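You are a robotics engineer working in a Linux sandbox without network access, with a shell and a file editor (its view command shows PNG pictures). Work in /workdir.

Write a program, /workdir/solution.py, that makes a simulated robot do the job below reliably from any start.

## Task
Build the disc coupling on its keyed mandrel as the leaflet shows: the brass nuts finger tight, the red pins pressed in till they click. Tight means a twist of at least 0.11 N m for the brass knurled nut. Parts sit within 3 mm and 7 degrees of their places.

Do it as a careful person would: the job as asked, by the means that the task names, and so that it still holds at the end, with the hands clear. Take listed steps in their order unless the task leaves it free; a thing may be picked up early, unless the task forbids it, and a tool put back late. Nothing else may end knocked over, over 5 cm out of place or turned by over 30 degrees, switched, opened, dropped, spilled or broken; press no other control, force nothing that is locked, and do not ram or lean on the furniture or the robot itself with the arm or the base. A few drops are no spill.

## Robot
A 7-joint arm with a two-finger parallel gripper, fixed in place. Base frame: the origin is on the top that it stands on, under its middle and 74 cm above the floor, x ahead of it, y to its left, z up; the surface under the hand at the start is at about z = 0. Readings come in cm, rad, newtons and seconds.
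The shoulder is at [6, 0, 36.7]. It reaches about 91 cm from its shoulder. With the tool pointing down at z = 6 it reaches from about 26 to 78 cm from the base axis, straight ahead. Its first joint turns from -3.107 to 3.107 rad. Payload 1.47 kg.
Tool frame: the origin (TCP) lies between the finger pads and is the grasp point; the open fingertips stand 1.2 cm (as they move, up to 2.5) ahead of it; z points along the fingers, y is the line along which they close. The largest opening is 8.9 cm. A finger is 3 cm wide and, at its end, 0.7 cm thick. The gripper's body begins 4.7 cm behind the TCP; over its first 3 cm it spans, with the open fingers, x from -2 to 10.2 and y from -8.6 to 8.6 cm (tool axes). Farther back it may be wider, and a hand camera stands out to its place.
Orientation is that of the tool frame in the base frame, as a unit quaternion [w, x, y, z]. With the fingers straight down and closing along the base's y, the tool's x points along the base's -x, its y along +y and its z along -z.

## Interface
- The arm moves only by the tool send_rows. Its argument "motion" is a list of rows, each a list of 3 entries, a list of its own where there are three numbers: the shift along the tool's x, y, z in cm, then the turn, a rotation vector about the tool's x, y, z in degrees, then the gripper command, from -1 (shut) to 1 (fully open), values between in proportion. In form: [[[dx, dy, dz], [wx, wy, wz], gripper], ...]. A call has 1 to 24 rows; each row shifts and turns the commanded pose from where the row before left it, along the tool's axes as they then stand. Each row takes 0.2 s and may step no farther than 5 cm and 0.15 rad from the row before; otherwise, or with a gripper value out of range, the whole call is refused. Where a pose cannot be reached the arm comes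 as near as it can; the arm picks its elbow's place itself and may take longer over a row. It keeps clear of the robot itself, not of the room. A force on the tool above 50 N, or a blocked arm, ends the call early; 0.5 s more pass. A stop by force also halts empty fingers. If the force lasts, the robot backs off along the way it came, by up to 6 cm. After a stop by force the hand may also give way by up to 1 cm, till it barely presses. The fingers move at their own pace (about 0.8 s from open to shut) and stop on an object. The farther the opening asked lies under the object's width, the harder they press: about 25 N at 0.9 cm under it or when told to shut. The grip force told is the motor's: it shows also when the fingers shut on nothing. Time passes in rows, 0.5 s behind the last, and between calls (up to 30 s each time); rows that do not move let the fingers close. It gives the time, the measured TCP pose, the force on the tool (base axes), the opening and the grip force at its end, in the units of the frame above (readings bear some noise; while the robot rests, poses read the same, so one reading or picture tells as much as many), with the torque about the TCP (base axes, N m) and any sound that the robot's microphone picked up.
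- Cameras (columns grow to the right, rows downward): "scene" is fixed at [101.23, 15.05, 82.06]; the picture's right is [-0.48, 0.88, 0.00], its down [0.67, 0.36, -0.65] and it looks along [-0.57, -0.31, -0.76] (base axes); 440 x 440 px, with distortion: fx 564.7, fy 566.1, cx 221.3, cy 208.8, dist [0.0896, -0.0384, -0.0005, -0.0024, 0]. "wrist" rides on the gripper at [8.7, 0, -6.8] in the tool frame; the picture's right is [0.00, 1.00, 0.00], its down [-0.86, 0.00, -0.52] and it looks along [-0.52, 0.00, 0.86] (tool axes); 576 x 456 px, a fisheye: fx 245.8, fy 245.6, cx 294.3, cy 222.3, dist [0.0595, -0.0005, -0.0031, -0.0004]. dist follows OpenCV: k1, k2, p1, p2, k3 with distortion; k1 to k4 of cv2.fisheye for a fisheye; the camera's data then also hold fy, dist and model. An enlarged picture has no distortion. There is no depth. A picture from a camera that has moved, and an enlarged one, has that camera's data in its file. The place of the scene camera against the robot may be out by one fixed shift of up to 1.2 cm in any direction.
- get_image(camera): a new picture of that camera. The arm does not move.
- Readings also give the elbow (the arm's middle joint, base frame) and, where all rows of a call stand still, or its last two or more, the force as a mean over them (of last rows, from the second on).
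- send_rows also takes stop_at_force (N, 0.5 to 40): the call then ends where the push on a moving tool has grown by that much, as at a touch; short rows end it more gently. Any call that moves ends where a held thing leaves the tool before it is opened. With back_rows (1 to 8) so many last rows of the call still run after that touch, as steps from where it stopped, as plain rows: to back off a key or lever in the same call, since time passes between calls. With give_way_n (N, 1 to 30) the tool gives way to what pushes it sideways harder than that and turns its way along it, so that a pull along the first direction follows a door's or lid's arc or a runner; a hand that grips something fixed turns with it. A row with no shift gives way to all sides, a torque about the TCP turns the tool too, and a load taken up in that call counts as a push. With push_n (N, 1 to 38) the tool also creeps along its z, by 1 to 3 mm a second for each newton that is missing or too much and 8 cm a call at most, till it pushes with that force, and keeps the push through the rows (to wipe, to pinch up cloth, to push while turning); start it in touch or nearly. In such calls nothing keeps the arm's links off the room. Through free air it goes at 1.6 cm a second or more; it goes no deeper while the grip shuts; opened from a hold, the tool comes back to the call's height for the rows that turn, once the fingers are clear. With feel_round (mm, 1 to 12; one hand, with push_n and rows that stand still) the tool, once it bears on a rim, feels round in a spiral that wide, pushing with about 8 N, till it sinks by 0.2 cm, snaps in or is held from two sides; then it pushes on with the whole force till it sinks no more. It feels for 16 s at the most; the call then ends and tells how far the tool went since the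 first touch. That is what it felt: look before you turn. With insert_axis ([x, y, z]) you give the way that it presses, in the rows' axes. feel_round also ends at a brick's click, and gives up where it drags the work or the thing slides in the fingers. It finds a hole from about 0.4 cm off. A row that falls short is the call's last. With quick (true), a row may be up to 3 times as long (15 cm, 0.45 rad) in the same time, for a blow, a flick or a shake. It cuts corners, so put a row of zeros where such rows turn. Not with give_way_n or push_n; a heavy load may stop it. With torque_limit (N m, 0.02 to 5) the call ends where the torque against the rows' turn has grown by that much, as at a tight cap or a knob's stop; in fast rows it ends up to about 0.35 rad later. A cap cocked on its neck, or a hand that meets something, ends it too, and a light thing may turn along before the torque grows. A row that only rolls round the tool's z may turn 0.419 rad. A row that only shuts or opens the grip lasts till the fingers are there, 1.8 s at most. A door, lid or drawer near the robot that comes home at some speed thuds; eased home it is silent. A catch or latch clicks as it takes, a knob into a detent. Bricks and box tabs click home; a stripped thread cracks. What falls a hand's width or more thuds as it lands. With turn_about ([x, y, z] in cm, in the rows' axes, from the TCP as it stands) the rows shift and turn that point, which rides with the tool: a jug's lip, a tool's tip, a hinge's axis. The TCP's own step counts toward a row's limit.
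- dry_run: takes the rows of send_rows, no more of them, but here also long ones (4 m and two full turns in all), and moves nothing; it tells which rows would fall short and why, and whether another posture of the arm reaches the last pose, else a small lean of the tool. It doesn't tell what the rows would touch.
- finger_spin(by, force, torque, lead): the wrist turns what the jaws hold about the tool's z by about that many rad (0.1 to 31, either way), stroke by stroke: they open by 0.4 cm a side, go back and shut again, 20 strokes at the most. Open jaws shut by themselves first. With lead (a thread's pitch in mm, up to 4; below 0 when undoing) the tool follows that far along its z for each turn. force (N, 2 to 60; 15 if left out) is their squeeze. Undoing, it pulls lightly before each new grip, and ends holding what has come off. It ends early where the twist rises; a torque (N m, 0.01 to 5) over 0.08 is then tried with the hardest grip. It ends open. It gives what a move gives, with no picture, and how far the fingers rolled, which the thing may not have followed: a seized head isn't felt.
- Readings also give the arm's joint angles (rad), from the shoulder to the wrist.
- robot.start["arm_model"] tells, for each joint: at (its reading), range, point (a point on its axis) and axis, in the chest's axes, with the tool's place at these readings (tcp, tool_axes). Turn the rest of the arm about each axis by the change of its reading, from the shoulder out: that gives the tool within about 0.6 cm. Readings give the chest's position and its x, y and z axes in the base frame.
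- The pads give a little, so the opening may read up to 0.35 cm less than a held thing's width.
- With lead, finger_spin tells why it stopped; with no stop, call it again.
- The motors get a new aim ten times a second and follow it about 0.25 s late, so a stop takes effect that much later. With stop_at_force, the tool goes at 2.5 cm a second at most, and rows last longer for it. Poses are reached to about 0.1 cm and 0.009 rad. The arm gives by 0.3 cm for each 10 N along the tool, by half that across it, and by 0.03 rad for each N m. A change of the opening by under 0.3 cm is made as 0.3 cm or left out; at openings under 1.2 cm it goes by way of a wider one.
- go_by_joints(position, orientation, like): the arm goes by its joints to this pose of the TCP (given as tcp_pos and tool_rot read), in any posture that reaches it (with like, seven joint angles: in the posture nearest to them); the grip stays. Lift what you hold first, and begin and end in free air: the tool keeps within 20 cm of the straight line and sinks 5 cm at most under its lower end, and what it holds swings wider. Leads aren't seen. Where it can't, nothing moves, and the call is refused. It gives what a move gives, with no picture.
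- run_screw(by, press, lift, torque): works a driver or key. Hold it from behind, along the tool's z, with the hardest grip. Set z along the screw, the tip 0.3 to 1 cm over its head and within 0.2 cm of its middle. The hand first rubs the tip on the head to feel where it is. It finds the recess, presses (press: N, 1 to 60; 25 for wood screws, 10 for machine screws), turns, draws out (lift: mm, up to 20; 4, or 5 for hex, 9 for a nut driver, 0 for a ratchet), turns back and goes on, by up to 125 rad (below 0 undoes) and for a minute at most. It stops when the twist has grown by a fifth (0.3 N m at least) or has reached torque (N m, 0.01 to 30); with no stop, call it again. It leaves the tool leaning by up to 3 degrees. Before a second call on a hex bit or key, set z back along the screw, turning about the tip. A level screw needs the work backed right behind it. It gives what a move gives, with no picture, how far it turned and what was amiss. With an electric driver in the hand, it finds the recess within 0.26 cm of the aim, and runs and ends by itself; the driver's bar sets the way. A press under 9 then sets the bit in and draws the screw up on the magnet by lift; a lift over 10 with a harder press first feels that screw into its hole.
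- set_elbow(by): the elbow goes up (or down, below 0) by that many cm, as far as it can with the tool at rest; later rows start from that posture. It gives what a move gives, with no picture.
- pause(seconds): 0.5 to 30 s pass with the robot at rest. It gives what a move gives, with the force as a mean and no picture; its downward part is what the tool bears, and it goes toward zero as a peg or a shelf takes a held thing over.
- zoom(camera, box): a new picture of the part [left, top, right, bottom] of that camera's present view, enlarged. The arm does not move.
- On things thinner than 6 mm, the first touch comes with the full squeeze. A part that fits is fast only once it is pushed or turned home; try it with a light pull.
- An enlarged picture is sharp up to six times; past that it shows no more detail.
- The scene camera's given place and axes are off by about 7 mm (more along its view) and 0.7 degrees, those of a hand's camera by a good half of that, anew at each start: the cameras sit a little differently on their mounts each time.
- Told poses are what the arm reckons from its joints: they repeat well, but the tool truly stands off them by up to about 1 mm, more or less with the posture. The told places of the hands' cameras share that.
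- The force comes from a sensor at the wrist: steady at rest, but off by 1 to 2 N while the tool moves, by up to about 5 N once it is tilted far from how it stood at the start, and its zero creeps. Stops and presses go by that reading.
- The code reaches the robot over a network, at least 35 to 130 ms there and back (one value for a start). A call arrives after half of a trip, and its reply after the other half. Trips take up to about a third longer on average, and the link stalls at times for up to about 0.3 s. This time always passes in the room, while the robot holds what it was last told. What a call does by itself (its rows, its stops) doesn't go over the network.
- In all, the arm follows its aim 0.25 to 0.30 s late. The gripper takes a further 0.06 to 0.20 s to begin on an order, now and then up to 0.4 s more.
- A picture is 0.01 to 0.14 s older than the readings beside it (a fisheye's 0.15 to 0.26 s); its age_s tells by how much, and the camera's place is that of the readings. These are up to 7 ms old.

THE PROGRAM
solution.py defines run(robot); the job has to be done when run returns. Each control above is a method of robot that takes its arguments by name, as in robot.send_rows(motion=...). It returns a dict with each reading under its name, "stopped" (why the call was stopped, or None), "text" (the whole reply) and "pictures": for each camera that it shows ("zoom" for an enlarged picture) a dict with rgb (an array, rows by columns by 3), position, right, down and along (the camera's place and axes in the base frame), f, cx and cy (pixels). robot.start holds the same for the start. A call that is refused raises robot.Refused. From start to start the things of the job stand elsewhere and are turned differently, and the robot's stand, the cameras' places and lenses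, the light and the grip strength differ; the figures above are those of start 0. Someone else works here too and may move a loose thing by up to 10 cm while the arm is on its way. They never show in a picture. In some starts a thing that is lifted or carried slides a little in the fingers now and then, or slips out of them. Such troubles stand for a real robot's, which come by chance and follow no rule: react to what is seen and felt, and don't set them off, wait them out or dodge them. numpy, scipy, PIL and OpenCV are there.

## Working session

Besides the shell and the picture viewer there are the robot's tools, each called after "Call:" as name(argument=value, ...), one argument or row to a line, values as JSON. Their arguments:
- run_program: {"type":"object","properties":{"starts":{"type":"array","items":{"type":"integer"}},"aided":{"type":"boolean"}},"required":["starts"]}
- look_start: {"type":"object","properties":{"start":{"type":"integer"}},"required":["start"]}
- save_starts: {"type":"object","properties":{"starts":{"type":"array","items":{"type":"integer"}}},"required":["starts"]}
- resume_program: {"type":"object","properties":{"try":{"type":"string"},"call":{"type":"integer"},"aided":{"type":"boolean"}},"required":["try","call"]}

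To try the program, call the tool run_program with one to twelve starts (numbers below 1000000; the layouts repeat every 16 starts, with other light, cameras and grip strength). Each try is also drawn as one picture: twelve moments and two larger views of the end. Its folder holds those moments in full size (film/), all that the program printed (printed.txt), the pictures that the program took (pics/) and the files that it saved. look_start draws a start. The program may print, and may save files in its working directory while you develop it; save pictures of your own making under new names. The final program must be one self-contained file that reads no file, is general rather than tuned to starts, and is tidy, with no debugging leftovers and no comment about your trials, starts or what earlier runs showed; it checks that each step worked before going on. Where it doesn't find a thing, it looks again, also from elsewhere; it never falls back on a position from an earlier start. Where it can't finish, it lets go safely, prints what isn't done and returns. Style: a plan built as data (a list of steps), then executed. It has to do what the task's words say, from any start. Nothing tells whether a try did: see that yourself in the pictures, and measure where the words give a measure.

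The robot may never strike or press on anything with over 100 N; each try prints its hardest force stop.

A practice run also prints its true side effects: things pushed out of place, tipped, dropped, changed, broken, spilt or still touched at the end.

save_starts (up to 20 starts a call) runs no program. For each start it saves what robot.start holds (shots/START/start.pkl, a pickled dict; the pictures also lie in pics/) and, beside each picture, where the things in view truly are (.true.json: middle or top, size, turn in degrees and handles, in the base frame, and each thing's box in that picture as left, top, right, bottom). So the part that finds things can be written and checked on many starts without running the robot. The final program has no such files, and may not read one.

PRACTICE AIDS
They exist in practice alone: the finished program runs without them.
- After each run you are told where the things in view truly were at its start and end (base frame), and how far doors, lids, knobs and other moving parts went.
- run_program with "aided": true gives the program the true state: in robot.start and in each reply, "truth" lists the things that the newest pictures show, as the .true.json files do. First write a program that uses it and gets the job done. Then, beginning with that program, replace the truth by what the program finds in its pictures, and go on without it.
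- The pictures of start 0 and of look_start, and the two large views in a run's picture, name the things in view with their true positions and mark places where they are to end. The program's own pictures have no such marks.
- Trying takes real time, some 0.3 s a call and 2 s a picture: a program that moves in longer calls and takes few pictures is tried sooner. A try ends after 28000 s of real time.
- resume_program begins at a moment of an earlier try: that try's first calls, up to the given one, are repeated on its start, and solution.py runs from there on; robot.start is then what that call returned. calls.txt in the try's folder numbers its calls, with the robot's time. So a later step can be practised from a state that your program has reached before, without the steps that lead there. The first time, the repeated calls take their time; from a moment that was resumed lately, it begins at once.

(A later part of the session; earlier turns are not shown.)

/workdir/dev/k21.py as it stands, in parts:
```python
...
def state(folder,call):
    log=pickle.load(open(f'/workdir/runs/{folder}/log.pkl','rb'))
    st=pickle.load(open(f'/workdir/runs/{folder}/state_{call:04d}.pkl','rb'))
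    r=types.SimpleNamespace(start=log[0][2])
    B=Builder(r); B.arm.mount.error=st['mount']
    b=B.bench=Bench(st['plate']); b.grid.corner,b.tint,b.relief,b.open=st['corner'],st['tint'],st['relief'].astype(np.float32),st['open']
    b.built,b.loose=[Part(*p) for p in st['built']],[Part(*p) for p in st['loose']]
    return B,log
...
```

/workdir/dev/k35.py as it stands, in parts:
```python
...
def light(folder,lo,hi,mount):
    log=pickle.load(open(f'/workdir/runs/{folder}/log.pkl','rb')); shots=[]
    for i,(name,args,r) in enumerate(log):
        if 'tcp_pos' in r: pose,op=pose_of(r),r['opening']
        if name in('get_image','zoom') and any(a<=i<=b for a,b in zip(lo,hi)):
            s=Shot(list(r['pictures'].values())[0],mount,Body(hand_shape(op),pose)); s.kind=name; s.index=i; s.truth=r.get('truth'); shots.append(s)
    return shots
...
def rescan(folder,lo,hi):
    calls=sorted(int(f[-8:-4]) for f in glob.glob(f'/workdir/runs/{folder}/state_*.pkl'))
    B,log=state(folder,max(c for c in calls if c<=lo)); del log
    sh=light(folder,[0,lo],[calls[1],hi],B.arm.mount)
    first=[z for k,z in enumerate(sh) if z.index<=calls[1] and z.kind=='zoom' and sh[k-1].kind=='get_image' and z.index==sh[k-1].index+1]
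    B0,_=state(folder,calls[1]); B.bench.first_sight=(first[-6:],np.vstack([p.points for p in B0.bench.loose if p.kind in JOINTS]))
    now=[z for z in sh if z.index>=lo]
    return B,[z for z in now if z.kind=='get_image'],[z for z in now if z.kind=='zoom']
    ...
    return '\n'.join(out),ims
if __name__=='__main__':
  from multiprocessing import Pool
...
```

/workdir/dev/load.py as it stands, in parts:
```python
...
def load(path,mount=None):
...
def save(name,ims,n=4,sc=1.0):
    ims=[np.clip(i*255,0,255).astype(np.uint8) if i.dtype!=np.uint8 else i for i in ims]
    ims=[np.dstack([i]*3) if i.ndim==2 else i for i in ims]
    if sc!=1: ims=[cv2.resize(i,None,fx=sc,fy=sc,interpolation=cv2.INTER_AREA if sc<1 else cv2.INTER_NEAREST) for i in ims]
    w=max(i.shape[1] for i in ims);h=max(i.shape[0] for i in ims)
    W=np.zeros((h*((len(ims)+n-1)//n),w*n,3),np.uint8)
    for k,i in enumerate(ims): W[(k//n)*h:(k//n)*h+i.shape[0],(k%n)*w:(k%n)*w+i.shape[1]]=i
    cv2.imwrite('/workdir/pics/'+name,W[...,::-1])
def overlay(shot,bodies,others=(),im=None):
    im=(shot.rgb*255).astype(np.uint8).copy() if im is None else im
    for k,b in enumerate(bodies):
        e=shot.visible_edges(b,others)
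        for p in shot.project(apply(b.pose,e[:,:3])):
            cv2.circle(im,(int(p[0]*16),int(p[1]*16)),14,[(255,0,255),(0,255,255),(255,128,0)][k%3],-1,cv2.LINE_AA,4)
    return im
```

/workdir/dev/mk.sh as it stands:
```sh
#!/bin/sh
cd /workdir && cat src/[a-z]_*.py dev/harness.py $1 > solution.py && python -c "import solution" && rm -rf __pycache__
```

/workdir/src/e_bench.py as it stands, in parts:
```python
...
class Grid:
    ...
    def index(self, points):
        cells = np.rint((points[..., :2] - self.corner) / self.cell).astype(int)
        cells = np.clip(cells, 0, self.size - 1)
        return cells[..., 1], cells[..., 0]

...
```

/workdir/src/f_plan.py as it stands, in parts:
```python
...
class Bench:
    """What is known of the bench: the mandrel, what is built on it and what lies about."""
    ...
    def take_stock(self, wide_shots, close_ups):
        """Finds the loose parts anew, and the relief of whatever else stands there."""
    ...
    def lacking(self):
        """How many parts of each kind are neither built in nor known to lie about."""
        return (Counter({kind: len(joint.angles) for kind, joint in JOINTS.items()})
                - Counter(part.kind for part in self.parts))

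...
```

```bash
cd /workdir/dev; cat > k52.py <<'E'
from k35 import *
def one(folder):
    calls=sorted(int(f[-8:-4]) for f in glob.glob(f'/workdir/runs/{folder}/state_*.pkl'))
    B,log=state(folder,calls[1]); del log
    sh=light(folder,[0],[calls[1]],B.arm.mount)
    close=[z for k,z in enumerate(sh) if z.kind=='zoom' and sh[k-1].kind=='get_image' and z.index==sh[k-1].index+1][-6:]
    wide=[sh[sh.index(z)-1] for z in close]
    b=Bench(B.bench.mandrel.pose); t=time.time(); b.take_stock(wide,close)
    return f"{folder} {time.time()-t:.0f}s {len(close)} lacking {dict(b.lacking())} {dict(Counter(p.kind for p in b.loose))}",[overlay(z,[p.body for p in b.loose]) for z in close]
if __name__=='__main__':
  from multiprocessing import Pool
  cv2.setNumThreads(1); core.trace=lambda *a,**k:None
  for l,ims in Pool(2).imap(one,sys.argv[1:]): print(l,flush=True); save('a.png',ims,3,0.6) if '111' in l else 0
E
python k52.py 024_start111 024_start110 024_start100 024_start96 024_start98 024_start102 024_start104 024_start107
```

```text
024_start111 23s 6 lacking {} {'red pin': 3, 'pin block': 1, 'nut block': 1, 'drilled hub': 1, 'studded hub': 1, 'flex ring': 1, 'spacer bush': 3, 'brass nut': 3}
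024_start110 19s 6 lacking {} {'red pin': 3, 'nut block': 1, 'pin block': 1, 'drilled hub': 1, 'studded hub': 1, 'flex ring': 1, 'spacer bush': 3, 'brass nut': 3}
024_start100 21s 6 lacking {} {'red pin': 3, 'nut block': 1, 'pin block': 1, 'studded hub': 1, 'flex ring': 1, 'drilled hub': 1, 'brass nut': 3, 'spacer bush': 3}
024_start96 18s 6 lacking {} {'red pin': 3, 'nut block': 1, 'studded hub': 1, 'drilled hub': 1, 'flex ring': 1, 'pin block': 1, 'spacer bush': 3, 'brass nut': 3}
024_start98 23s 6 lacking {} {'red pin': 3, 'nut block': 1, 'pin block': 1, 'studded hub': 1, 'flex ring': 1, 'drilled hub': 1, 'spacer bush': 3, 'brass nut': 3}
024_start102 22s 6 lacking {} {'red pin': 3, 'nut block': 1, 'pin block': 1, 'studded hub': 1, 'flex ring': 1, 'drilled hub': 1, 'spacer bush': 3, 'brass nut': 3}
024_start104 24s 6 lacking {'brass nut': 1} {'red pin': 3, 'nut block': 1, 'pin block': 1, 'studded hub': 1, 'flex ring': 1, 'drilled hub': 1, 'spacer bush': 3, 'brass nut': 2}
024_start107 22s 6 lacking {} {'red pin': 3, 'pin block': 1, 'nut block': 1, 'drilled hub': 1, 'studded hub': 1, 'flex ring': 1, 'brass nut': 3, 'spacer bush': 3}
```

```bash
cd /workdir/dev; timeout 550 python mock.py 15 14 13 1 2>&1 | cut -c1-600
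```

```text
15 64s calls 423 relocate spacer bush relocate red pin stu0:0.9 spa0:2.1 spa2:2.0 spa1:2.0 fle0:0.2 bra0:0.2 bra2:0.3 bra1:0.6 dri0:0.3 red0:2.9 relocate red pin red1:1.0 relocate red pin red2:1.6
14 57s calls 404 relocate red pin relocate red pin relocate red pin stu0:0.9 spa0:2.2 spa1:2.0 spa2:2.2 fle0:0.2 bra0:0.2 bra1:0.0 bra2:0.2 dri0:0.1 red0:1.0 red2:1.3 red1:1.9
13 46s calls 388 relocate red pin stu0:0.9 spa0:2.2 spa1:2.3 spa2:2.5 fle0:0.2 bra0:0.2 bra1:0.1 bra2:0.9 dri0:0.4 red0:0.9 red2:3.6 relocate red pin red1:3.2
1 44s calls 374 stu0:0.8 spa0:2.1 spa1:2.1 spa2:4.4 fle0:0.2 bra0:0.1 bra1:0.1 bra2:1.0 dri0:0.3 red0:3.2 red2:4.4 relocate red pin red1:1.8
```

```bash
cd /workdir; sh dev/mk.sh; echo ok
```

```text
ok
```

Call:
run_program(
  starts=[111,110,97,99,101,103,105,106,108,109],
  aided=true,
)

```text
start 111: the program ran to its end; ended at 1427 s after 656 calls; force stops 0; side effects: none; picture: runs/025_start111/film.png
truly, at the start (base frame, cm): studded hub middle [16.6, -34.7, 2.5], turned -165.0 degrees; bushed flex ring middle [34.2, -38.0, 0.7], turned 81.0 degrees; drilled hub middle [10.0, -56.1, 1.4], turned 2.0 degrees; spacer bush middle [22.2, -64.2, 0.5], turned -101.0 degrees; spacer bush middle [27.8, -59.3, 0.5], turned 56.0 degrees; spacer bush middle [25.8, -47.7, 0.5], turned -12.0 degrees; brass knurled nut middle [25.6, -40.0, 0.8], turned 15.0 degrees; red drive pin middle [38.0, -65.3, 0.7], turned 93.0 degrees; brass knurled nut middle [9.8, -23.6, 0.8], turned 157.0 degrees; red drive pin middle [29.8, -48.2, 0.7], turned 126.0 degrees; brass knurled nut middle [1.9, -27.5, 0.8], turned -130.0 degrees; red drive pin middle [18.8, -52.8, 1.3], turned -96.0 degrees; nut block middle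 [22.8, -23.5, 0.5], turned -90.0 degrees; cylinder barrel middle [22.8, -13.0, 3.2], turned -90.0 degrees; front cap middle [19.2, -4.5, 1.6], turned -102.0 degrees; blue wiper ring middle [28.8, -4.0, 0.5], turned 90.0 degrees
truly, at the end (base frame, cm): studded hub middle [21.3, -47.5, 3.5], turned -90.0 degrees; bushed flex ring middle [20.3, -47.5, 5.4], turned 29.0 degrees; drilled hub middle [19.4, -47.5, 7.5], turned -91.0 degrees; spacer bush middle [24.1, -47.5, 4.3], turned 140.0 degrees; brass knurled nut middle [24.2, -47.5, 5.9], turned 91.0 degrees; red drive pin middle [22.2, -50.8, 6.6], turned -34.0 degrees; brass knurled nut middle [18.5, -44.2, 5.9], turned 161.0 degrees; red drive pin middle [22.3, -44.2, 6.6], turned 43.0 degrees; brass knurled nut middle [18.4, -50.8, 5.9], turned -159.0 degrees; red drive pin middle [16.5, -47.4, 6.6], turned -130.0 degrees; nut block middle [22.8, -23.5, 0.5], turned -90.0 degrees; pin block middle [22.8, -71.5, 1.2], turned -90.0 degrees; leaflet middle [55.9, -46.7, 13.3], turned -85.0 degrees; cylinder barrel middle [22.8, -13.0, 3.2], turned -90.0 degrees; front cap middle [19.2, -4.5, 1.6], turned -102.0 degrees; blue wiper ring middle [28.8, -4.0, 0.5], turned 90.0 degrees
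make room round the mandrel: the hand met something over the red pin
fit the drilled hub: the drilled hub has slipped out of the fingers
fit the drilled hub: the arm was stopped on its way: the held thing left the tool; the commanded pose is now the measured one
fit the drilled hub: no drilled hub is to be seen
cpu 211.7 calls 657

start 110: the program ran to its end; ended at 1508 s after 694 calls; force stops 0; side effects: none; picture: runs/025_start110/film.png
truly, at the start (base frame, cm): studded hub middle [31.9, -40.0, 2.5], turned -159.0 degrees; bushed flex ring middle [46.8, -55.9, 0.7], turned 57.0 degrees; drilled hub middle [29.7, -17.5, 1.4], turned 125.0 degrees; spacer bush middle [51.5, -33.7, 0.5], turned 171.0 degrees; spacer bush middle [45.8, -43.3, 0.5], turned -26.0 degrees; spacer bush middle [17.9, -29.9, 0.5], turned 142.0 degrees; brass knurled nut middle [47.9, -37.9, 0.8], turned -150.0 degrees; red drive pin middle [33.0, -28.6, 0.7], turned 32.0 degrees; brass knurled nut middle [44.9, -36.0, 0.8], turned 147.0 degrees; red drive pin middle [47.1, -30.9, 0.7], turned -129.0 degrees; brass knurled nut middle [46.2, -19.6, 0.8], turned 45.0 degrees; red drive pin middle [44.4, -23.5, 1.2], turned 37.0 degrees; leaflet middle [11.5, -46.0, 13.3], turned 138.0 degrees; pin block middle [21.7, -11.5, 1.2], turned 135.0 degrees
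truly, at the end (base frame, cm): studded hub middle [39.7, -27.4, 3.5], turned 133.0 degrees; bushed flex ring middle [40.5, -26.7, 5.4], turned -107.0 degrees; drilled hub middle [41.1, -26.1, 7.5], turned 133.0 degrees; spacer bush middle [44.1, -27.9, 4.3], turned 154.0 degrees; spacer bush middle [37.7, -29.3, 4.3], turned 30.0 degrees; brass knurled nut middle [44.1, -27.8, 5.9], turned -164.0 degrees; red drive pin middle [41.3, -30.4, 6.6], turned -61.0 degrees; brass knurled nut middle [37.7, -29.3, 5.9], turned -151.0 degrees; red drive pin middle [43.3, -24.1, 6.6], turned 10.0 degrees; brass knurled nut middle [39.6, -23.0, 5.9], turned -31.0 degrees; red drive pin middle [36.8, -25.6, 6.6], turned 122.0 degrees; pin block middle [21.7, -11.5, 1.2], turned 135.0 degrees; nut block middle [55.7, -45.4, 0.5], turned 135.0 degrees; leaflet middle [11.5, -46.0, 13.3], turned 138.0 degrees; cylinder barrel middle [63.1, -52.9, 3.2], turned 135.0 degrees
make room round the mandrel: the fingers did not close on the red pin
fit the flex ring: the fingers did not close on the flex ring
insert red pin 3: the red pin has slipped out of the fingers
cpu 235.3 calls 695

start 97: the program ran to its end; ended at 1336 s after 552 calls; force stops 0; side effects: none; picture: runs/025_start97/film.png
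truly, at the start (base frame, cm): studded hub middle [32.5, -49.4, 2.5], turned 148.0 degrees; bushed flex ring middle [21.4, -66.1, 0.7], turned -47.0 degrees; drilled hub middle [10.5, -44.5, 1.4], turned -121.0 degrees; spacer bush middle [8.2, -32.5, 0.5], turned 69.0 degrees; spacer bush middle [23.6, -36.6, 0.5], turned -132.0 degrees; spacer bush middle [26.6, -56.8, 0.5], turned 15.0 degrees; brass knurled nut middle [33.7, -36.2, 0.8], turned 47.0 degrees; red drive pin middle [11.8, -29.8, 0.7], turned -123.0 degrees; brass knurled nut middle [38.1, -40.9, 0.8], turned -30.0 degrees; red drive pin middle [5.5, -57.0, 0.7], turned -51.0 degrees; brass knurled nut middle [12.7, -63.6, 0.8], turned 4.0 degrees; red drive pin middle [19.8, -33.7, 0.7], turned -127.0 degrees; nut block middle [38.0, -63.1, 0.5], turned 135.0 degrees; cylinder barrel middle [45.4, -70.6, 3.2], turned 135.0 degrees; pin block middle [4.0, -29.2, 1.2], turned 135.0 degrees
truly, at the end (base frame, cm): studded hub middle [22.1, -45.1, 3.5], turned 133.0 degrees; bushed flex ring middle [22.8, -44.4, 5.4], turned 13.0 degrees; drilled hub middle [23.5, -43.7, 7.5], turned 133.0 degrees; spacer bush middle [20.0, -47.0, 4.3], turned 50.0 degrees; spacer bush middle [21.9, -40.7, 4.3], turned -77.0 degrees; brass knurled nut middle [26.4, -45.5, 5.9], turned 71.0 degrees; red drive pin middle [19.2, -43.3, 6.6], turned -177.0 degrees; brass knurled nut middle [20.0, -47.0, 5.9], turned -122.0 degrees; red drive pin middle [23.7, -48.1, 6.6], turned -65.0 degrees; brass knurled nut middle [21.9, -40.7, 5.9], turned -102.0 degrees; red drive pin middle [25.6, -41.8, 6.6], turned 13.0 degrees; pin block middle [4.0, -29.2, 1.2], turned 135.0 degrees; nut block middle [38.0, -63.1,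 0.5], turned 135.0 degrees; leaflet middle [-0.2, -71.9, 13.3], turned 141.0 degrees; cylinder barrel middle [45.4, -70.6, 3.2], turned 135.0 degrees
fit the drilled hub: the drilled hub is not where it was
cpu 178.3 calls 553

start 99: the program ran to its end; ended at 1592 s after 607 calls; force stops 0; side effects: none; picture: runs/025_start99/film.png
truly, at the start (base frame, cm): studded hub middle [55.7, -22.3, 2.5], turned 141.0 degrees; bushed flex ring middle [40.5, -41.4, 0.7], turned -121.0 degrees; drilled hub middle [43.7, -7.0, 1.4], turned -101.0 degrees; spacer bush middle [27.8, -5.3, 0.5], turned 170.0 degrees; spacer bush middle [34.7, -22.3, 0.5], turned 138.0 degrees; spacer bush middle [33.6, 1.1, 0.5], turned 162.0 degrees; brass knurled nut middle [28.4, -12.0, 0.8], turned -27.0 degrees; red drive pin middle [39.4, -29.0, 0.7], turned -65.0 degrees; brass knurled nut middle [30.6, -31.4, 0.8], turned 17.0 degrees; red drive pin middle [26.0, -17.5, 0.7], turned 57.0 degrees; brass knurled nut middle [65.3, -40.5, 0.8], turned 90.0 degrees; red drive pin middle [19.4, -17.8, 0.7], turned -8.0 degrees; pin block middle [21.7, -4.4, 1.2], turned 135.0 degrees
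truly, at the end (base frame, cm): studded hub middle [39.7, -20.3, 3.5], turned 133.0 degrees; bushed flex ring middle [40.4, -19.7, 5.4], turned 13.0 degrees; drilled hub middle [41.1, -19.0, 7.5], turned 133.0 degrees; spacer bush middle [39.6, -15.9, 4.3], turned 147.0 degrees; brass knurled nut middle [44.1, -20.8, 5.9], turned -22.0 degrees; red drive pin middle [36.8, -18.6, 6.6], turned -179.0 degrees; brass knurled nut middle [37.6, -22.2, 5.9], turned 59.0 degrees; red drive pin middle [43.2, -17.1, 6.6], turned 9.0 degrees; brass knurled nut middle [39.6, -16.0, 5.9], turned -37.0 degrees; red drive pin middle [41.3, -23.4, 6.6], turned -75.0 degrees; pin block middle [21.7, -4.4, 1.2], turned 135.0 degrees; leaflet middle [16.3, -43.3, 13.3], turned 138.0 degrees; nut block middle [55.7, -38.4, 0.5], turned 135.0 degrees; cylinder barrel middle [63.1, -45.8, 3.2], turned 135.0 degrees
cpu 161.5 calls 608

start 101: the program did not end by itself; ended at 1073 s after 479 calls; force stops 0; side effects: coupling pin is still touched; picture: runs/025_start101/film.png
truly, at the start (base frame, cm): studded hub middle [64.7, -21.2, 2.5], turned 13.0 degrees; bushed flex ring middle [44.8, -38.7, 0.7], turned 149.0 degrees; drilled hub middle [31.2, -16.7, 1.4], turned -11.0 degrees; spacer bush middle [53.5, -16.8, 0.5], turned 166.0 degrees; spacer bush middle [43.2, -25.2, 0.5], turned 87.0 degrees; spacer bush middle [27.1, -25.7, 0.5], turned -66.0 degrees; brass knurled nut middle [50.4, -24.5, 0.8], turned -5.0 degrees; red drive pin middle [53.6, -30.1, 0.7], turned -71.0 degrees; brass knurled nut middle [55.0, -3.7, 0.8], turned 83.0 degrees; red drive pin middle [35.1, 8.7, 0.7], turned -160.0 degrees; brass knurled nut middle [36.1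, -26.4, 0.8], turned -149.0 degrees; red drive pin middle [19.4, 10.4, 0.7], turned -101.0 degrees; leaflet middle [22.7, -47.1, 13.3], turned 133.0 degrees; nut block middle [59.2, -34.8, 0.5], turned 135.0 degrees
truly, at the end (base frame, cm): studded hub middle [43.2, -16.8, 3.5], turned 132.0 degrees; bushed flex ring middle [44.0, -16.1, 5.4], turned 132.0 degrees; drilled hub middle [44.7, -15.5, 7.5], turned 132.0 degrees; spacer bush middle [43.2, -12.4, 4.3], turned 147.0 degrees; brass knurled nut middle [41.1, -18.7, 5.9], turned 24.0 degrees; red drive pin middle [44.8, -19.8, 6.6], turned -21.0 degrees; brass knurled nut middle [43.2, -12.4, 5.9], turned -10.0 degrees; red drive pin middle [46.8, -13.5, 6.6], turned 12.0 degrees; brass knurled nut middle [47.6, -17.3, 5.9], turned -135.0 degrees; red drive pin middle [19.2, 10.4, 7.2], turned -93.0 degrees; pin block middle [25.2, -0.9, 1.2], turned 135.0 degrees; orange tool tube middle [-11.6, 26.6, 1.3], turned -138.0 degrees; teal mailer left inner wall middle [-1.3, 39.1, 0.2], turned to 0.0 degrees (shut 90.0, open 0.0); teal mailer left wall top middle [-3.4, 41.2, 0.2], turned to 0.0 degrees (shut 90.0, open 0.0); teal mailer left outer wall middle [-5.5, 43.3, 0.2], turned to -0.0 degrees (shut 90.0, open 0.0); teal mailer left front ear middle [-0.1, 49.4, 0.2], turned to -0.0 degrees (shut 90.0, open 0.0)
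truly, parts that move: teal mailer left inner wall turns from 90 (shut) to 0 (open) degrees: 0 at the start, 0 to 0 on the way, 0 at the end; teal mailer left wall top turns from 90 (shut) to 0 (open) degrees: 0 at the start, 0 to 0 on the way, 0 at the end; teal mailer left outer wall turns from 90 (shut) to 0 (open) degrees: -0 at the start, -0 to -0 on the way, -0 at the end; teal mailer left front ear turns from 90 (shut) to 0 (open) degrees: -0 at the start, -0 to -0 on the way, -0 at the end

start 103: the program ran to its end; ended at 1865 s after 608 calls; force stops 1, the hardest at 50 N; side effects: none; picture: runs/025_start103/film.png
truly, at the start (base frame, cm): studded hub middle [46.9, -33.5, 2.5], turned 161.0 degrees; bushed flex ring middle [38.6, -47.3, 0.7], turned -177.0 degrees; drilled hub middle [36.8, -13.9, 1.4], turned 168.0 degrees; spacer bush middle [23.8, -2.6, 0.5], turned 78.0 degrees; spacer bush middle [32.8, -23.3, 0.5], turned 9.0 degrees; spacer bush middle [55.7, -21.5, 0.5], turned 58.0 degrees; brass knurled nut middle [56.8, -36.8, 0.8], turned -158.0 degrees; red drive pin middle [24.3, -28.5, 0.7], turned 109.0 degrees; brass knurled nut middle [36.1, -34.9, 0.8], turned 134.0 degrees; red drive pin middle [47.5, -19.6, 0.7], turned -22.0 degrees; brass knurled nut middle [58.1, -31.0, 0.8], turned 89.0 degrees; red drive pin middle [31.4, -38.1, 0.7], turned 12.0 degrees; pin block middle [21.7, -11.5, 1.2], turned 135.0 degrees; leaflet middle [14.9, -53.1, 13.3], turned 133.0 degrees
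truly, at the end (base frame, cm): studded hub middle [39.7, -27.3, 3.5], turned 131.0 degrees; bushed flex ring middle [40.5, -26.7, 5.4], turned -109.0 degrees; drilled hub middle [41.2, -26.1, 7.5], turned 131.0 degrees; spacer bush middle [37.7, -29.2, 4.3], turned 68.0 degrees; brass knurled nut middle [44.0, -27.9, 5.9], turned 163.0 degrees; red drive pin middle [36.9, -25.5, 6.6], turned -158.0 degrees; brass knurled nut middle [39.7, -23.0, 5.9], turned 122.0 degrees; red drive pin middle [41.2, -30.4, 6.6], turned -67.0 degrees; brass knurled nut middle [37.6, -29.2, 5.9], turned -21.0 degrees; red drive pin middle [43.3, -24.2, 6.6], turned 10.0 degrees; pin block middle [21.7, -11.5, 1.2], turned 135.0 degrees; nut block middle [55.7, -45.4, 0.5], turned 135.0 degrees; leaflet middle [14.9, -53.1, 13.3], turned 133.0 degrees; cylinder barrel middle [63.1, -52.9, 3.2], turned 135.0 degrees
tighten brass nut 1: the nut is not tight
tighten brass nut 1: the nut is not tight
cpu 157.7 calls 609

start 105: the program ran to its end; ended at 1211 s after 552 calls; force stops 0; side effects: none; picture: runs/025_start105/film.png
truly, at the start (base frame, cm): studded hub middle [65.4, -7.9, 2.5], turned 74.0 degrees; bushed flex ring middle [45.3, -28.0, 0.7], turned -145.0 degrees; drilled hub middle [33.4, 1.0, 1.4], turned 134.0 degrees; spacer bush middle [33.0, 10.0, 0.5], turned 42.0 degrees; spacer bush middle [40.3, 6.5, 0.5], turned 95.0 degrees; spacer bush middle [25.4, -6.2, 0.5], turned -31.0 degrees; brass knurled nut middle [38.6, -21.6, 0.8], turned -152.0 degrees; red drive pin middle [32.4, -17.5, 0.7], turned 81.0 degrees; brass knurled nut middle [56.5, -46.1, 0.8], turned -6.0 degrees; red drive pin middle [47.4, -7.1, 0.7], turned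 -105.0 degrees; brass knurled nut middle [53.5, -6.3, 0.8], turned 122.0 degrees; red drive pin middle [21.0, 15.9, 0.7], turned -118.0 degrees; pin block middle [21.7, 2.6, 1.2], turned 135.0 degrees
truly, at the end (base frame, cm): studded hub middle [39.8, -13.2, 3.5], turned 133.0 degrees; bushed flex ring middle [40.4, -12.6, 5.4], turned -106.0 degrees; drilled hub middle [41.1, -11.9, 7.5], turned 133.0 degrees; spacer bush middle [39.6, -8.9, 4.3], turned -74.0 degrees; brass knurled nut middle [39.6, -8.9, 5.9], turned -141.0 degrees; red drive pin middle [36.8, -11.5, 6.6], turned -161.0 degrees; brass knurled nut middle [44.1, -13.7, 5.9], turned 51.0 degrees; red drive pin middle [43.2, -10.0, 6.6], turned 15.0 degrees; brass knurled nut middle [37.7, -15.2, 5.9], turned 150.0 degrees; red drive pin middle [41.3, -16.3, 6.6], turned -60.0 degrees; pin block middle [21.7, 2.6, 1.2], turned 135.0 degrees; nut block middle [55.6, -31.3, 0.5], turned 135.0 degrees; leaflet middle [17.0, -40.3, 13.3], turned 139.0 degrees; cylinder barrel middle [63.1, -38.7, 3.2], turned 135.0 degrees
truly, parts that move: teal mailer left inner wall turns from 90 (shut) to 0 (open) degrees: 0 at the start, 0 to 0 on the way, 0 at the end; teal mailer left wall top turns from 90 (shut) to 0 (open) degrees: 0 at the start, 0 to 0 on the way, 0 at the end
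insert red pin 3: the fingers did not close on the red pin
cpu 171.0 calls 553

start 106: the program ran to its end; ended at 1760 s after 655 calls; force stops 0; side effects: none; picture: runs/025_start106/film.png
truly, at the start (base frame, cm): studded hub middle [52.9, 1.0, 2.5], turned -161.0 degrees; bushed flex ring middle [48.9, -23.8, 0.7], turned 153.0 degrees; drilled hub middle [34.4, -3.8, 1.4], turned 151.0 degrees; spacer bush middle [43.9, -31.3, 0.5], turned -82.0 degrees; spacer bush middle [50.0, -12.7, 0.5], turned -22.0 degrees; spacer bush middle [31.1, -12.7, 0.5], turned 16.0 degrees; brass knurled nut middle [43.3, -18.0, 0.8], turned 36.0 degrees; red drive pin middle [20.9, -7.0, 0.7], turned -119.0 degrees; brass knurled nut middle [36.6, -15.0, 0.8], turned 76.0 degrees; red drive pin middle [35.5, -26.5, 0.7], turned 81.0 degrees; brass knurled nut middle [70.9, -31.1, 0.8], turned 104.0 degrees; red drive pin middle [23.7, -20.4, 0.7], turned -29.0 degrees; pin block middle [25.2, 6.2, 1.2], turned 135.0 degrees
truly, at the end (base frame, cm): studded hub middle [43.3, -9.7, 3.5], turned 133.0 degrees; bushed flex ring middle [44.0, -9.1, 5.4], turned 133.0 degrees; drilled hub middle [44.6, -8.4, 7.5], turned 133.0 degrees; spacer bush middle [43.2, -5.4, 4.3], turned -82.0 degrees; spacer bush middle [47.7, -10.2, 4.3], turned 5.0 degrees; brass knurled nut middle [47.6, -10.2, 5.9], turned -52.0 degrees; red drive pin middle [44.8, -12.8, 6.6], turned -21.0 degrees; brass knurled nut middle [43.1, -5.4, 5.9], turned 2.0 degrees; red drive pin middle [46.7, -6.5, 6.6], turned 10.0 degrees; brass knurled nut middle [41.2, -11.7, 5.9], turned -136.0 degrees; red drive pin middle [40.3, -8.0, 6.6], turned 145.0 degrees; pin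 block middle [25.2, 6.2, 1.2], turned 135.0 degrees; nut block middle [59.2, -27.8, 0.5], turned 135.0 degrees; leaflet middle [20.6, -37.2, 13.3], turned 130.0 degrees; cylinder barrel middle [66.6, -35.2, 3.2], turned 135.0 degrees
fit spacer bush 2: the fingers did not close on the spacer bush
tighten brass nut 1: the nut is not tight
insert red pin 2: the arm was stopped on its way: the held thing left the tool; the commanded pose is now the measured one
cpu 199.8 calls 656

start 108: the program ran to its end; ended at 1267 s after 561 calls; force stops 0; side effects: none; picture: runs/025_start108/film.png
truly, at the start (base frame, cm): studded hub middle [54.3, 13.6, 2.5], turned -115.0 degrees; bushed flex ring middle [57.4, -1.7, 0.7], turned -43.0 degrees; drilled hub middle [30.1, 17.5, 1.4], turned 172.0 degrees; spacer bush middle [24.8, -1.0, 0.5], turned -110.0 degrees; spacer bush middle [31.2, -1.1, 0.5], turned 50.0 degrees; spacer bush middle [26.1, 8.8, 0.5], turned -42.0 degrees; brass knurled nut middle [46.1, 5.6, 0.8], turned 77.0 degrees; red drive pin middle [18.4, 23.2, 0.7], turned -148.0 degrees; brass knurled nut middle [56.6, 30.2, 0.8], turned -104.0 degrees; red drive pin middle [27.2, -6.6, 0.7], turned -159.0 degrees; brass knurled nut middle [36.4, 4.9, 0.8], turned -160.0 degrees; red drive pin middle [39.8, 24.8, 0.7], turned 58.0 degrees; leaflet middle [50.2, -21.7, 13.3], turned -175.0 degrees; nut block middle [66.5, 12.2, 0.5], turned -180.0 degrees; pin block middle [18.5, 12.2, 1.2], turned 180.0 degrees; cylinder barrel middle [77.0, 12.2, 3.2], turned -180.0 degrees
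truly, at the end (base frame, cm): studded hub middle [42.5, 13.7, 3.5], turned 177.0 degrees; bushed flex ring middle [42.5, 14.7, 5.4], turned -63.0 degrees; drilled hub middle [42.5, 15.7, 7.5], turned 177.0 degrees; spacer bush middle [45.9, 16.5, 4.3], turned -97.0 degrees; spacer bush middle [42.3, 10.9, 4.3], turned 108.0 degrees; brass knurled nut middle [39.3, 16.7, 5.9], turned 57.0 degrees; red drive pin middle [45.6, 12.6, 6.6], turned -16.0 degrees; brass knurled nut middle [42.3, 10.9, 5.9], turned -92.0 degrees; red drive pin middle [42.7, 18.5, 6.6], turned 57.0 degrees; brass knurled nut middle [45.9, 16.4, 5.9], turned -158.0 degrees; red drive pin middle [39.1, 13.0, 6.6], turned 178.0 degrees; pin block middle [18.5, 12.2, 1.2], turned 180.0 degrees; nut block middle [66.5, 12.2, 0.5], turned -180.0 degrees; leaflet middle [50.2, -21.7, 13.3], turned -175.0 degrees; cylinder barrel middle [77.0, 12.2, 3.2], turned -180.0 degrees
fit spacer bush 2: the fingers did not close on the spacer bush
cpu 166.7 calls 562

start 109: the program ran to its end; ended at 1230 s after 533 calls; force stops 0; side effects: none; picture: runs/025_start109/film.png
truly, at the start (base frame, cm): studded hub middle [43.3, -30.4, 2.5], turned 70.0 degrees; bushed flex ring middle [48.9, -12.6, 0.7], turned 66.0 degrees; drilled hub middle [31.1, -9.9, 1.4], turned 124.0 degrees; spacer bush middle [31.7, -29.0, 0.5], turned 77.0 degrees; spacer bush middle [27.9, -18.9, 0.5], turned -105.0 degrees; spacer bush middle [22.9, -17.6, 0.5], turned -84.0 degrees; brass knurled nut middle [33.9, -34.5, 0.8], turned 6.0 degrees; red drive pin middle [14.7, -20.6, 0.7], turned 97.0 degrees; brass knurled nut middle [61.2, -22.5, 0.8], turned -110.0 degrees; red drive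 pin middle [23.5, -27.3, 0.7], turned -60.0 degrees; brass knurled nut middle [47.6, -51.4, 0.8], turned 23.0 degrees; red drive pin middle [32.5, -18.0, 0.7], turned 160.0 degrees; leaflet middle [17.8, -42.0, 13.3], turned 135.0 degrees; nut block middle [52.1, -41.9, 0.5], turned 135.0 degrees
truly, at the end (base frame, cm): studded hub middle [36.2, -23.8, 3.5], turned 131.0 degrees; bushed flex ring middle [36.9, -23.2, 5.4], turned 12.0 degrees; drilled hub middle [37.6, -22.5, 7.5], turned 132.0 degrees; spacer bush middle [40.5, -24.4, 4.3], turned -2.0 degrees; spacer bush middle [34.1, -25.7, 4.3], turned -49.0 degrees; brass knurled nut middle [36.1, -19.5, 5.9], turned 10.0 degrees; red drive pin middle [37.7, -26.9, 6.6], turned -61.0 degrees; brass knurled nut middle [40.5, -24.4, 5.9], turned -146.0 degrees; red drive pin middle [33.3, -22.0, 6.6], turned -143.0 degrees; brass knurled nut middle [34.1, -25.7, 5.9], turned -66.0 degrees; red drive pin middle [39.7, -20.6, 6.6], turned -134.0 degrees; leaflet middle [17.8, -42.0, 13.3], turned 135.0 degrees; pin block middle [18.2, -8.0, 1.2], turned 135.0 degrees; nut block middle [52.1, -41.9, 0.5], turned 135.0 degrees; cylinder barrel middle [59.6, -49.3, 3.2], turned 135.0 degrees
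cpu 157.5 calls 534
```

```bash
cd /workdir; ls runs/025_start101 | grep -v -E "^fit_|^state_"; cat runs/025_start101/printed.txt | tail; tail -12 runs/025_start101/trace.txt | cut -c1-200; tail -8 runs/025_start101/calls.txt | cut -c1-300; free -m; df -h /workdir | tail -1; du -sh runs
```

```text
calls.txt
film
film.png
pics
printed.txt
solution.py
trace.txt
458 stack drilled hub 0.71 [-0.02 -0.00 0.06 0.001 -0.000 0.000]
461 touch [0.05 -0.05 0.60] [-0.80 0.40 1.30] None True
462 HEARD snap
462 press 24 [0.08 -0.04 -0.06] [0.00 1.30 1.40] snap True
466 stack drilled hub 0.56 [-0.01 -0.00 0.03 0.001 -0.000 0.013]
466 sighting red pin 0.75 [-0.00 0.00 -0.81 0.006 -0.000 0.000] height 0.10
466 STEP insert red pin 3
466 relocate red pin [19.55 11.39 0.70] [(np.float64(5.9), 'grasps')]
472 pinpoint red pin 0.86 [-0.17 0.02 -0.00] 90 90
475 at grasp [0.00 -0.02 -0.04 0.000 -0.001 -0.003] [-0.30 0.20 -0.20]
476 shut 3.20 3.20 [-0.25 0.07 0.07]
477 lifted [-0.30 0.30 -0.50] 3.20
472 1062.6 s zoom
473 1062.9 s dry_run
474 1066.4 s send_rows
475 1067.2 s send_rows
476 1068.9 s send_rows
477 1070.5 s send_rows
478 1072.2 s send_rows
479 1073.3 s pause
               total        used        free      shared  buff/cache   available
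Mem:            3984         364        3254          13         604        3620
Swap:              0           0           0
/dev/vda        252G   12G   70G  15% /
11G	runs
```

```bash
cd /workdir; awk '/STEP start brass nut 1/,/STEP start brass nut 2/' runs/025_start103/trace.txt | cut -c1-330; grep STOPPED runs/025_start103/trace.txt | cut -c1-300
```

```text
198 STEP start brass nut 1
198 fetch brass nut 0 0.16
203 pinpoint brass nut 0.99 [-0.02 0.08 0.00] 0 0
206 at grasp [0.02 -0.01 0.00 0.000 -0.000 0.001] [0.00 0.00 0.20]
207 shut 1.59 1.60 [-0.09 0.02 0.10]
208 lifted [-0.20 -0.70 0.00] 1.59
214 held brass nut 0.98 [-0.06 -0.02 0.01 0.001 -0.002 -0.000] 0.98 [-0.02 -0.02 -0.03 0.001 -0.010 -0.000] 1.59
215 stack studded hub 0.70 [0.04 -0.09 0.01 0.001 0.001 0.003]
218 held brass nut 0.97 [0.02 0.00 -0.01 0.001 -0.001 -0.000] 0.98 [0.02 0.00 -0.01 0.001 -0.005 0.000] 1.59
219 stack studded hub 0.65 [0.03 -0.09 0.01 0.000 0.001 -0.001]
221 poised [0.01 -0.01 1.04] [0.00 -0.20 -0.10]
222 entered [0.01 -0.04 0.57] [-1.20 0.40 3.40] None
223 spin [37.83 -29.55 8.63] [0.11 -0.29 0.14] 345.40 fingers rolled: 6.283 | strokes: 4
227 stack studded hub 0.62 [0.03 -0.04 0.01 -0.001 -0.002 0.020]
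227 sighting brass nut 0.98 [-0.01 0.00 -0.02 -0.004 0.001 -0.000] height 0.53
227 STEP tighten brass nut 1
231 stack studded hub 0.63 [0.02 -0.05 0.00 -0.001 -0.001 -0.001]
234 spin [37.71 -29.25 8.52] [-0.38 -1.04 0.82] 418.20 fingers rolled: 18.151 | strokes: 7
236 spin [37.69 -29.05 8.04] [-0.05 -0.65 0.00] 488.80 fingers rolled: 14.678 | strokes: 7
238 spin [37.52 -29.09 8.17] [-0.31 -0.11 0.63] 557.30 fingers rolled: 16.755 | strokes: 6
240 spin [37.51 -29.09 8.27] [-0.29 -0.38 0.33] 623.30 fingers rolled: 15.708 | strokes: 6
242 spin [37.53 -29.13 8.28] [-0.15 -0.54 0.20] 693.00 fingers rolled: 12.566 | strokes: 7
247 stack studded hub 0.51 [0.07 -0.00 0.02 0.001 -0.001 -0.119]
247 sighting brass nut 0.75 [-0.02 0.01 -0.46 -0.006 -0.011 -0.000] height 0.07
247 SETBACK the nut is not tight
254 stack studded hub 0.59 [0.02 0.01 0.04 -0.001 -0.002 0.006]
257 spin [37.41 -29.06 8.21] [-0.02 -0.33 0.39] 772.30 fingers rolled: 14.835 | strokes: 6
259 spin [37.44 -29.04 8.19] [-0.14 -0.57 0.12] 842.70 fingers rolled: 15.708 | strokes: 6
261 STOPPED finger_spin the force on the tool passed its limit at 50 N (the readings are from after the stop); the commanded pose is now the measured one [38.22, -28.94, 9.45] 4.92
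261 spin [38.22 -28.94 9.45] [-0.30 -1.20 1.30] 902.90 fingers rolled: 6.283 | strokes: 3
263 STOPPED finger_spin the jaws are shut, and hold nothing [38.57, -28.64, 9.66] 0.00
263 spin [38.57 -28.64 9.66] [-0.35 -0.39 -0.04] 906.80 fingers rolled: 0.0 | strokes: 0 | stopped: the jaws are shut, and hold nothing
265 STOPPED finger_spin the jaws are shut, and hold nothing [38.6, -28.62, 9.23] 0.00
265 spin [38.60 -28.62 9.23] [-0.10 -0.45 -0.09] 910.10 fingers rolled: 0.0 | strokes: 0 | stopped: the jaws are shut, and hold nothing
270 stack studded hub 0.62 [0.10 -0.03 0.05 -0.000 -0.001 0.074]
270 sighting brass nut 1.00 [-0.03 0.00 -0.05 0.003 -0.011 0.000] height 0.02
270 SETBACK the nut is not tight
274 stack studded hub 0.60 [0.03 -0.06 0.04 -0.001 -0.000 0.002]
277 STOPPED finger_spin the twist at the wrist rose to the torque asked for [37.42, -29.09, 8.41] 2.48
277 spin [37.42 -29.09 8.41] [-0.19 -0.38 0.20] 957.30 fingers rolled: 5.707 | strokes: 4 | stopped: the twist at the wrist rose to the torque asked for
281 stack studded hub 0.54 [0.05 0.00 0.03 -0.001 -0.001 -0.075]
281 sighting brass nut 0.68 [-0.01 -0.00 -0.01 -0.002 -0.006 0.000] height 0.00
281 STEP start brass nut 2
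261 STOPPED finger_spin the force on the tool passed its limit at 50 N (the readings are from after the stop); the commanded pose is now the measured one [38.22, -28.94, 9.45] 4.92
263 STOPPED finger_spin the jaws are shut, and hold nothing [38.57, -28.64, 9.66] 0.00
265 STOPPED finger_spin the jaws are shut, and hold nothing [38.6, -28.62, 9.23] 0.00
277 STOPPED finger_spin the twist at the wrist rose to the torque asked for [37.42, -29.09, 8.41] 2.48
325 STOPPED finger_spin the twist at the wrist rose to the torque asked for [43.99, -27.99, 8.31] 2.48
368 STOPPED finger_spin the twist at the wrist rose to the torque asked for [39.71, -22.93, 7.94] 2.48
```

```bash
cd /workdir; awk '/STEP start brass nut 1/,/STEP start brass nut 2/' runs/025_start106/trace.txt | cut -c1-330
```

```text
229 STEP start brass nut 1
229 fetch brass nut 2 0.24
233 pinpoint brass nut 0.89 [-0.06 0.04 0.00] 0 0
236 at grasp [-0.06 0.02 0.02 0.002 0.000 0.006] [-0.20 0.10 0.30]
237 shut 1.56 1.60 [-0.27 0.16 0.43]
238 lifted [-0.20 0.30 0.00] 1.56
245 held brass nut 0.98 [0.09 0.02 0.02 0.001 -0.001 0.001] 0.99 [-0.00 0.03 0.10 0.000 -0.012 0.002] 1.56
246 stack studded hub 0.82 [-0.02 -0.04 0.08 -0.002 -0.000 -0.000]
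249 held brass nut 0.97 [-0.01 0.02 0.02 -0.000 -0.001 0.002] 0.99 [-0.03 0.02 0.04 -0.000 -0.008 0.003] 1.56
250 stack studded hub 0.77 [-0.02 -0.04 0.07 -0.002 0.001 0.001]
252 poised [0.05 -0.09 1.00] [0.30 0.40 0.20]
253 entered [-0.02 0.06 0.59] [-2.20 0.80 5.70] None
254 spin [43.04 -5.39 8.77] [-0.25 -0.35 0.23] 399.00 fingers rolled: 6.283 | strokes: 4
258 stack studded hub 0.79 [-0.01 0.02 0.04 -0.001 0.000 -0.014]
258 sighting brass nut 0.97 [0.00 -0.00 -0.00 0.004 0.001 -0.000] height 0.55
258 STEP tighten brass nut 1
262 stack studded hub 0.80 [-0.01 -0.00 0.03 -0.001 -0.000 0.000]
265 spin [42.92 -5.44 8.33] [-0.07 0.04 -0.05] 473.10 fingers rolled: 18.5 | strokes: 7
267 spin [43.20 -5.50 7.96] [-0.05 0.00 -0.86] 542.30 fingers rolled: 14.242 | strokes: 7
269 spin [43.22 -5.38 8.24] [-0.30 0.26 -0.62] 603.60 fingers rolled: 14.137 | strokes: 6
271 spin [43.26 -5.28 8.22] [-0.03 -0.43 -0.19] 673.60 fingers rolled: 15.708 | strokes: 6
273 spin [43.08 -5.18 8.26] [0.11 0.43 -0.60] 741.10 fingers rolled: 15.708 | strokes: 6
278 stack studded hub 0.54 [-0.00 0.04 0.06 -0.000 -0.000 -0.071]
278 sighting brass nut 0.78 [0.01 0.01 -0.50 -0.007 0.007 -0.000] height 0.05
278 SETBACK the nut is not tight
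284 stack studded hub 0.69 [-0.05 0.03 0.04 -0.000 0.001 -0.006]
287 spin [43.29 -5.31 8.21] [-0.07 0.22 -0.92] 822.50 fingers rolled: 14.137 | strokes: 7
289 spin [43.16 -5.34 8.19] [-0.15 0.18 -0.60] 892.70 fingers rolled: 17.977 | strokes: 7
291 STOPPED finger_spin the twist at the wrist rose to the torque asked for [43.33, -5.37, 8.31] 2.51
291 spin [43.33 -5.37 8.31] [-0.19 -0.20 -0.54] 928.20 fingers rolled: 3.316 | strokes: 4 | stopped: the twist at the wrist rose to the torque asked for
295 stack studded hub 0.69 [0.01 0.02 0.03 -0.000 0.001 0.027]
295 sighting brass nut 0.95 [0.01 -0.00 0.01 0.008 0.006 -0.000] height 0.05
295 STEP start brass nut 2
```

```bash
cd /workdir; dmesg 2>/dev/null | tail -5; cat dev/lg.py; cd dev; python - <<'E'
import pickle,numpy as np
for run,calls in (('025_start103',[223,233,234,236,238,240,242,256,257,259,260,261,276,277,321,323,325]),('025_start106',[254,264,265,267,269,271,273,287,289,291])):
    log=pickle.load(open(f'/workdir/runs/{run}/log.pkl','rb'))
    print(run)
    for c in calls:
        n,a,r=log[c]
        print(c,n,r.get('tcp_pos'),np.round(r['joint angles'],2),np.round(r['tool_rot'],3),r['opening'],r['wrist_torque'])
print(log[265][2]['text'])
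E
```

```text
import pickle,sys,re,glob
d=glob.glob(f'/workdir/runs/{sys.argv[1]}*')[0]
log=pickle.load(open(d+'/log.pkl','rb'))
SKIP=('tool_rot','joint angles','elbow','chest','joints allow','wrist_force','time_s','tcp_pos','wrist_torque','opening','grasp_force','mean force')
def idx(a):
    if '-' in a: x,y=map(int,a.split('-')); return range(x,y+1)
    if a.isdigit(): return [int(a)]
    return [i for i,l in enumerate(log) if l[0]==a]
for a in sys.argv[2:]:
  for i in idx(a):
    n,args,r=log[i]
    ar={k:(len(v) if k=='motion' else v) for k,v in args.items() if k not in('position','orientation','like','camera','box')}
    extra=[l for l in r.get('text','').split('\n') if not l.startswith(SKIP) and n not in('zoom','get_image')]
    print(i,n,ar,r.get('time_s'),r.get('tcp_pos'),r.get('mean force',r.get('wrist_force')),r.get('wrist_torque'),r.get('opening'),' | '.join(extra)[:330],r.get('refused',''))
025_start103
223 finger_spin [37.83, -29.55, 8.63] [-0.44  0.39 -0.28  2.37  0.26  0.4   0.9 ] [-0.003 -0.609  0.793 -0.001] 2.48 [0.07, 0.03, 0.0]
233 send_rows [37.88, -29.57, 8.71] [-0.72  0.37 -0.02  2.38  0.03  0.39  1.04] [ 0.001 -0.618  0.786  0.   ] 2.6 [0.01, 0.04, 0.0]
234 finger_spin [37.71, -29.25, 8.52] [ 0.17  0.58 -0.84  2.33  0.87  0.57  2.9 ] [0.002 0.531 0.848 0.   ] 2.48 [-0.03, 0.02, -0.02]
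236 finger_spin [37.69, -29.05, 8.04] [ 0.04  0.52 -0.7   2.35  0.78  0.48  1.93] [ 0.009  0.05   0.999 -0.002] 2.48 [0.03, -0.01, 0.01]
238 finger_spin [37.52, -29.09, 8.17] [ 0.23  0.63 -0.9   2.33  0.96  0.6   2.87] [ 0.007  0.547  0.837 -0.001] 2.48 [0.02, -0.02, 0.01]
240 finger_spin [37.51, -29.09, 8.27] [ 0.24  0.64 -0.91  2.33  0.97  0.6   2.87] [ 0.006  0.547  0.837 -0.002] 2.52 [0.06, -0.03, 0.01]
242 finger_spin [37.53, -29.13, 8.28] [ 0.25  0.64 -0.91  2.33  0.96  0.6   2.89] [ 0.005  0.55   0.835 -0.008] 2.52 [0.08, 0.01, 0.01]
256 send_rows [37.51, -29.18, 8.2] [-0.7   0.38 -0.04  2.4   0.05  0.37  1.13] [ 0.001 -0.574  0.819 -0.001] 2.52 [0.06, -0.04, 0.0]
257 finger_spin [37.41, -29.06, 8.21] [ 0.15  0.57 -0.82  2.34  0.88  0.55  2.8 ] [0.006 0.495 0.869 0.002] 2.48 [0.1, -0.01, 0.0]
259 finger_spin [37.44, -29.04, 8.19] [ 0.19  0.59 -0.85  2.35  0.93  0.55  2.75] [ 0.013  0.487  0.873 -0.002] 2.48 [0.08, -0.01, -0.01]
260 send_rows [37.44, -29.04, 8.19] [ 0.19  0.59 -0.85  2.35  0.93  0.55  2.75] [ 0.013  0.487  0.873 -0.002] 2.48 [0.08, -0.01, -0.01]
261 finger_spin [38.22, -28.94, 9.45] [-0.4   0.36 -0.3   2.4   0.34  0.39  0.01] [-0.008  0.876 -0.482  0.016] 4.92 [0.15, 0.04, -0.01]
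276 send_rows [37.8, -29.45, 8.24] [-0.74  0.39 -0.    2.38  0.01  0.38  1.09] [ 0.001 -0.604  0.797 -0.001] 2.6 [0.09, 0.01, 0.01]
277 finger_spin [37.42, -29.09, 8.41] [-0.02  0.48 -0.65  2.36  0.67  0.47  2.14] [ 0.001  0.114  0.993 -0.002] 2.48 [0.04, 0.01, 0.01]
321 finger_spin [44.05, -28.01, 8.1] [-0.04  0.57 -0.56  2.18  0.6   0.56  1.5 ] [-0.002 -0.286  0.958  0.009] 2.52 [0.02, 0.0, 0.01]
323 finger_spin [44.04, -28.0, 8.34] [-0.02  0.57 -0.59  2.19  0.63  0.56  1.57] [ 0.003 -0.24   0.971  0.007] 2.52 [0.03, 0.02, 0.0]
325 finger_spin [43.99, -27.99, 8.31] [-0.36  0.48 -0.26  2.22  0.3   0.48  0.06] [-0.009  0.896 -0.444 -0.002] 2.48 [0.0, 0.04, 0.0]
025_start106
254 finger_spin [43.04, -5.39, 8.77] [ 0.15  0.26 -0.26  2.59  0.19  0.3   0.52] [ 0.004  0.922 -0.386  0.002] 2.47 [0.06, -0.02, 0.0]
264 send_rows [42.99, -5.42, 8.7] [-0.13  0.25 -0.01  2.6   0.01  0.3   0.65] [-0.001  0.921 -0.39   0.001] 2.58 [0.0, 0.01, -0.01]
265 finger_spin [42.92, -5.44, 8.33] [ 0.63  0.36 -0.67  2.56  0.66  0.37  2.98] [0.001 0.231 0.973 0.001] 2.47 [0.02, 0.02, 0.0]
267 finger_spin [43.2, -5.5, 7.96] [ 0.39  0.32 -0.46  2.57  0.47  0.31  1.66] [ 0.001 -0.479  0.878 -0.002] 2.51 [0.03, -0.01, 0.0]
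269 finger_spin [43.22, -5.38, 8.24] [ 0.74  0.4  -0.76  2.54  0.78  0.39  3.  ] [0.005 0.281 0.96  0.   ] 2.51 [0.01, -0.02, 0.0]
271 finger_spin [43.26, -5.28, 8.22] [ 0.76  0.41 -0.78  2.54  0.79  0.39  2.98] [ 0.007  0.276  0.961 -0.001] 2.51 [0.1, 0.02, 0.0]
273 finger_spin [43.08, -5.18, 8.26] [ 0.78  0.41 -0.78  2.55  0.79  0.4   2.98] [ 0.006  0.271  0.962 -0.002] 2.47 [-0.04, 0.02, -0.01]
287 finger_spin [43.29, -5.31, 8.21] [ 0.19  0.29 -0.28  2.57  0.26  0.31  1.07] [ 0.002  0.764 -0.645 -0.002] 2.51 [-0.03, 0.02, -0.01]
289 finger_spin [43.16, -5.34, 8.19] [ 0.7   0.39 -0.73  2.54  0.72  0.4   3.  ] [-0.004  0.266  0.964  0.003] 2.47 [0.02, -0.03, -0.01]
291 finger_spin [43.33, -5.37, 8.31] [ 0.12  0.28 -0.22  2.57  0.19  0.31  0.44] [ 0.002  0.935 -0.353 -0.004] 2.51 [0.04, 0.08, 0.0]
time_s: 473.1
tcp_pos: [42.92, -5.44, 8.33]
tool_rot: [0.001, 0.231, 0.973, 0.001]
wrist_force: [-0.1, 0.0, -0.2]
mean force: [-0.07, 0.04, -0.05]
wrist_torque: [0.02, 0.02, 0.0]
opening: 2.47
grasp_force: 0.1
joint angles: [0.634, 0.356, -0.67, 2.56, 0.658, 0.367, 2.978]
elbow: [19.3, 5.69, 62.69]
chest position: [-0.01, -0.01, 36.7]
chest axes: [[1.0, 0.0, 0.0], [0.0, 1.0, 0.0], [0.0, 0.0, 1.0]]
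fingers rolled: 18.5
strokes: 7
```

```bash
cd /workdir; for d in runs/024_* runs/025_*; do echo -n "$d: "; awk '/STEP tighten/{if(s)printf "%s | ",s; s=""; on=1} /STEP (start|fit)/{on=0} on&&/ spin \[/{match($0,/rolled: [0-9.]+/); r=substr($0,RSTART+8,RLENGTH-8); match($0,/strokes: [0-9]+/); k=substr($0,RSTART+9,RLENGTH-9); s=s sprintf("%.0f/%s ",r,k)} END{print s}' $d/trace.txt; done
```

```text
runs/024_start100: 18/7 14/7 9/7  | 20/7 13/7  | 19/7 19/7 9/7 5/5 
runs/024_start102: 20/7 12/6  | 18/7 14/7  | 19/7 13/7 
runs/024_start104: 18/7 14/7 9/7  | 20/7 14/8 1/2  | 20/7 14/8 
runs/024_start107: 18/7 14/8  | 20/7 12/7  | 18/7 14/7 
runs/024_start110: 21/7 11/7  | 19/7 13/8 
runs/024_start111: 20/7 11/7  | 18/7 13/7  | 19/7 12/6 
runs/024_start96: 18/7 14/7  | 19/7 14/8 4/6  | 18/7 13/7 
runs/024_start98: 18/7 13/8  | 19/7 14/7 7/8 7/8  | 19/7 15/7 9/7 10/6 
runs/025_start101: 20/7 11/6  | 19/7 12/6  | 19/7 13/8 
runs/025_start103: 18/7 15/7 17/6 16/6 13/7 15/6 16/6 6/3 0/0 0/0 6/4  | 19/7 14/7 10/10 12/6  | 18/7 14/7 
runs/025_start105: 20/7 12/7  | 20/7 12/6  | 18/7 13/7 
runs/025_start106: 18/7 14/7 14/6 16/6 16/6 14/7 18/7 3/4  | 19/7 13/7  | 20/7 13/7 
runs/025_start108: 21/7 11/6  | 19/7 13/7  | 18/7 14/8 1/2 
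runs/025_start109: 18/7 14/7  | 20/7 13/7  | 18/7 14/7 
runs/025_start110: 18/7 14/7  | 19/7 13/7  | 19/7 13/7 
runs/025_start111: 20/7 11/6  | 18/7 13/7  | 19/7 12/6 
runs/025_start97: 18/7 14/7  | 19/7 15/8 3/5  | 19/7 13/7 
runs/025_start99: 18/7 16/6 4/4  | 19/7 12/6  | 19/7 19/8 16/6 7/7 
```

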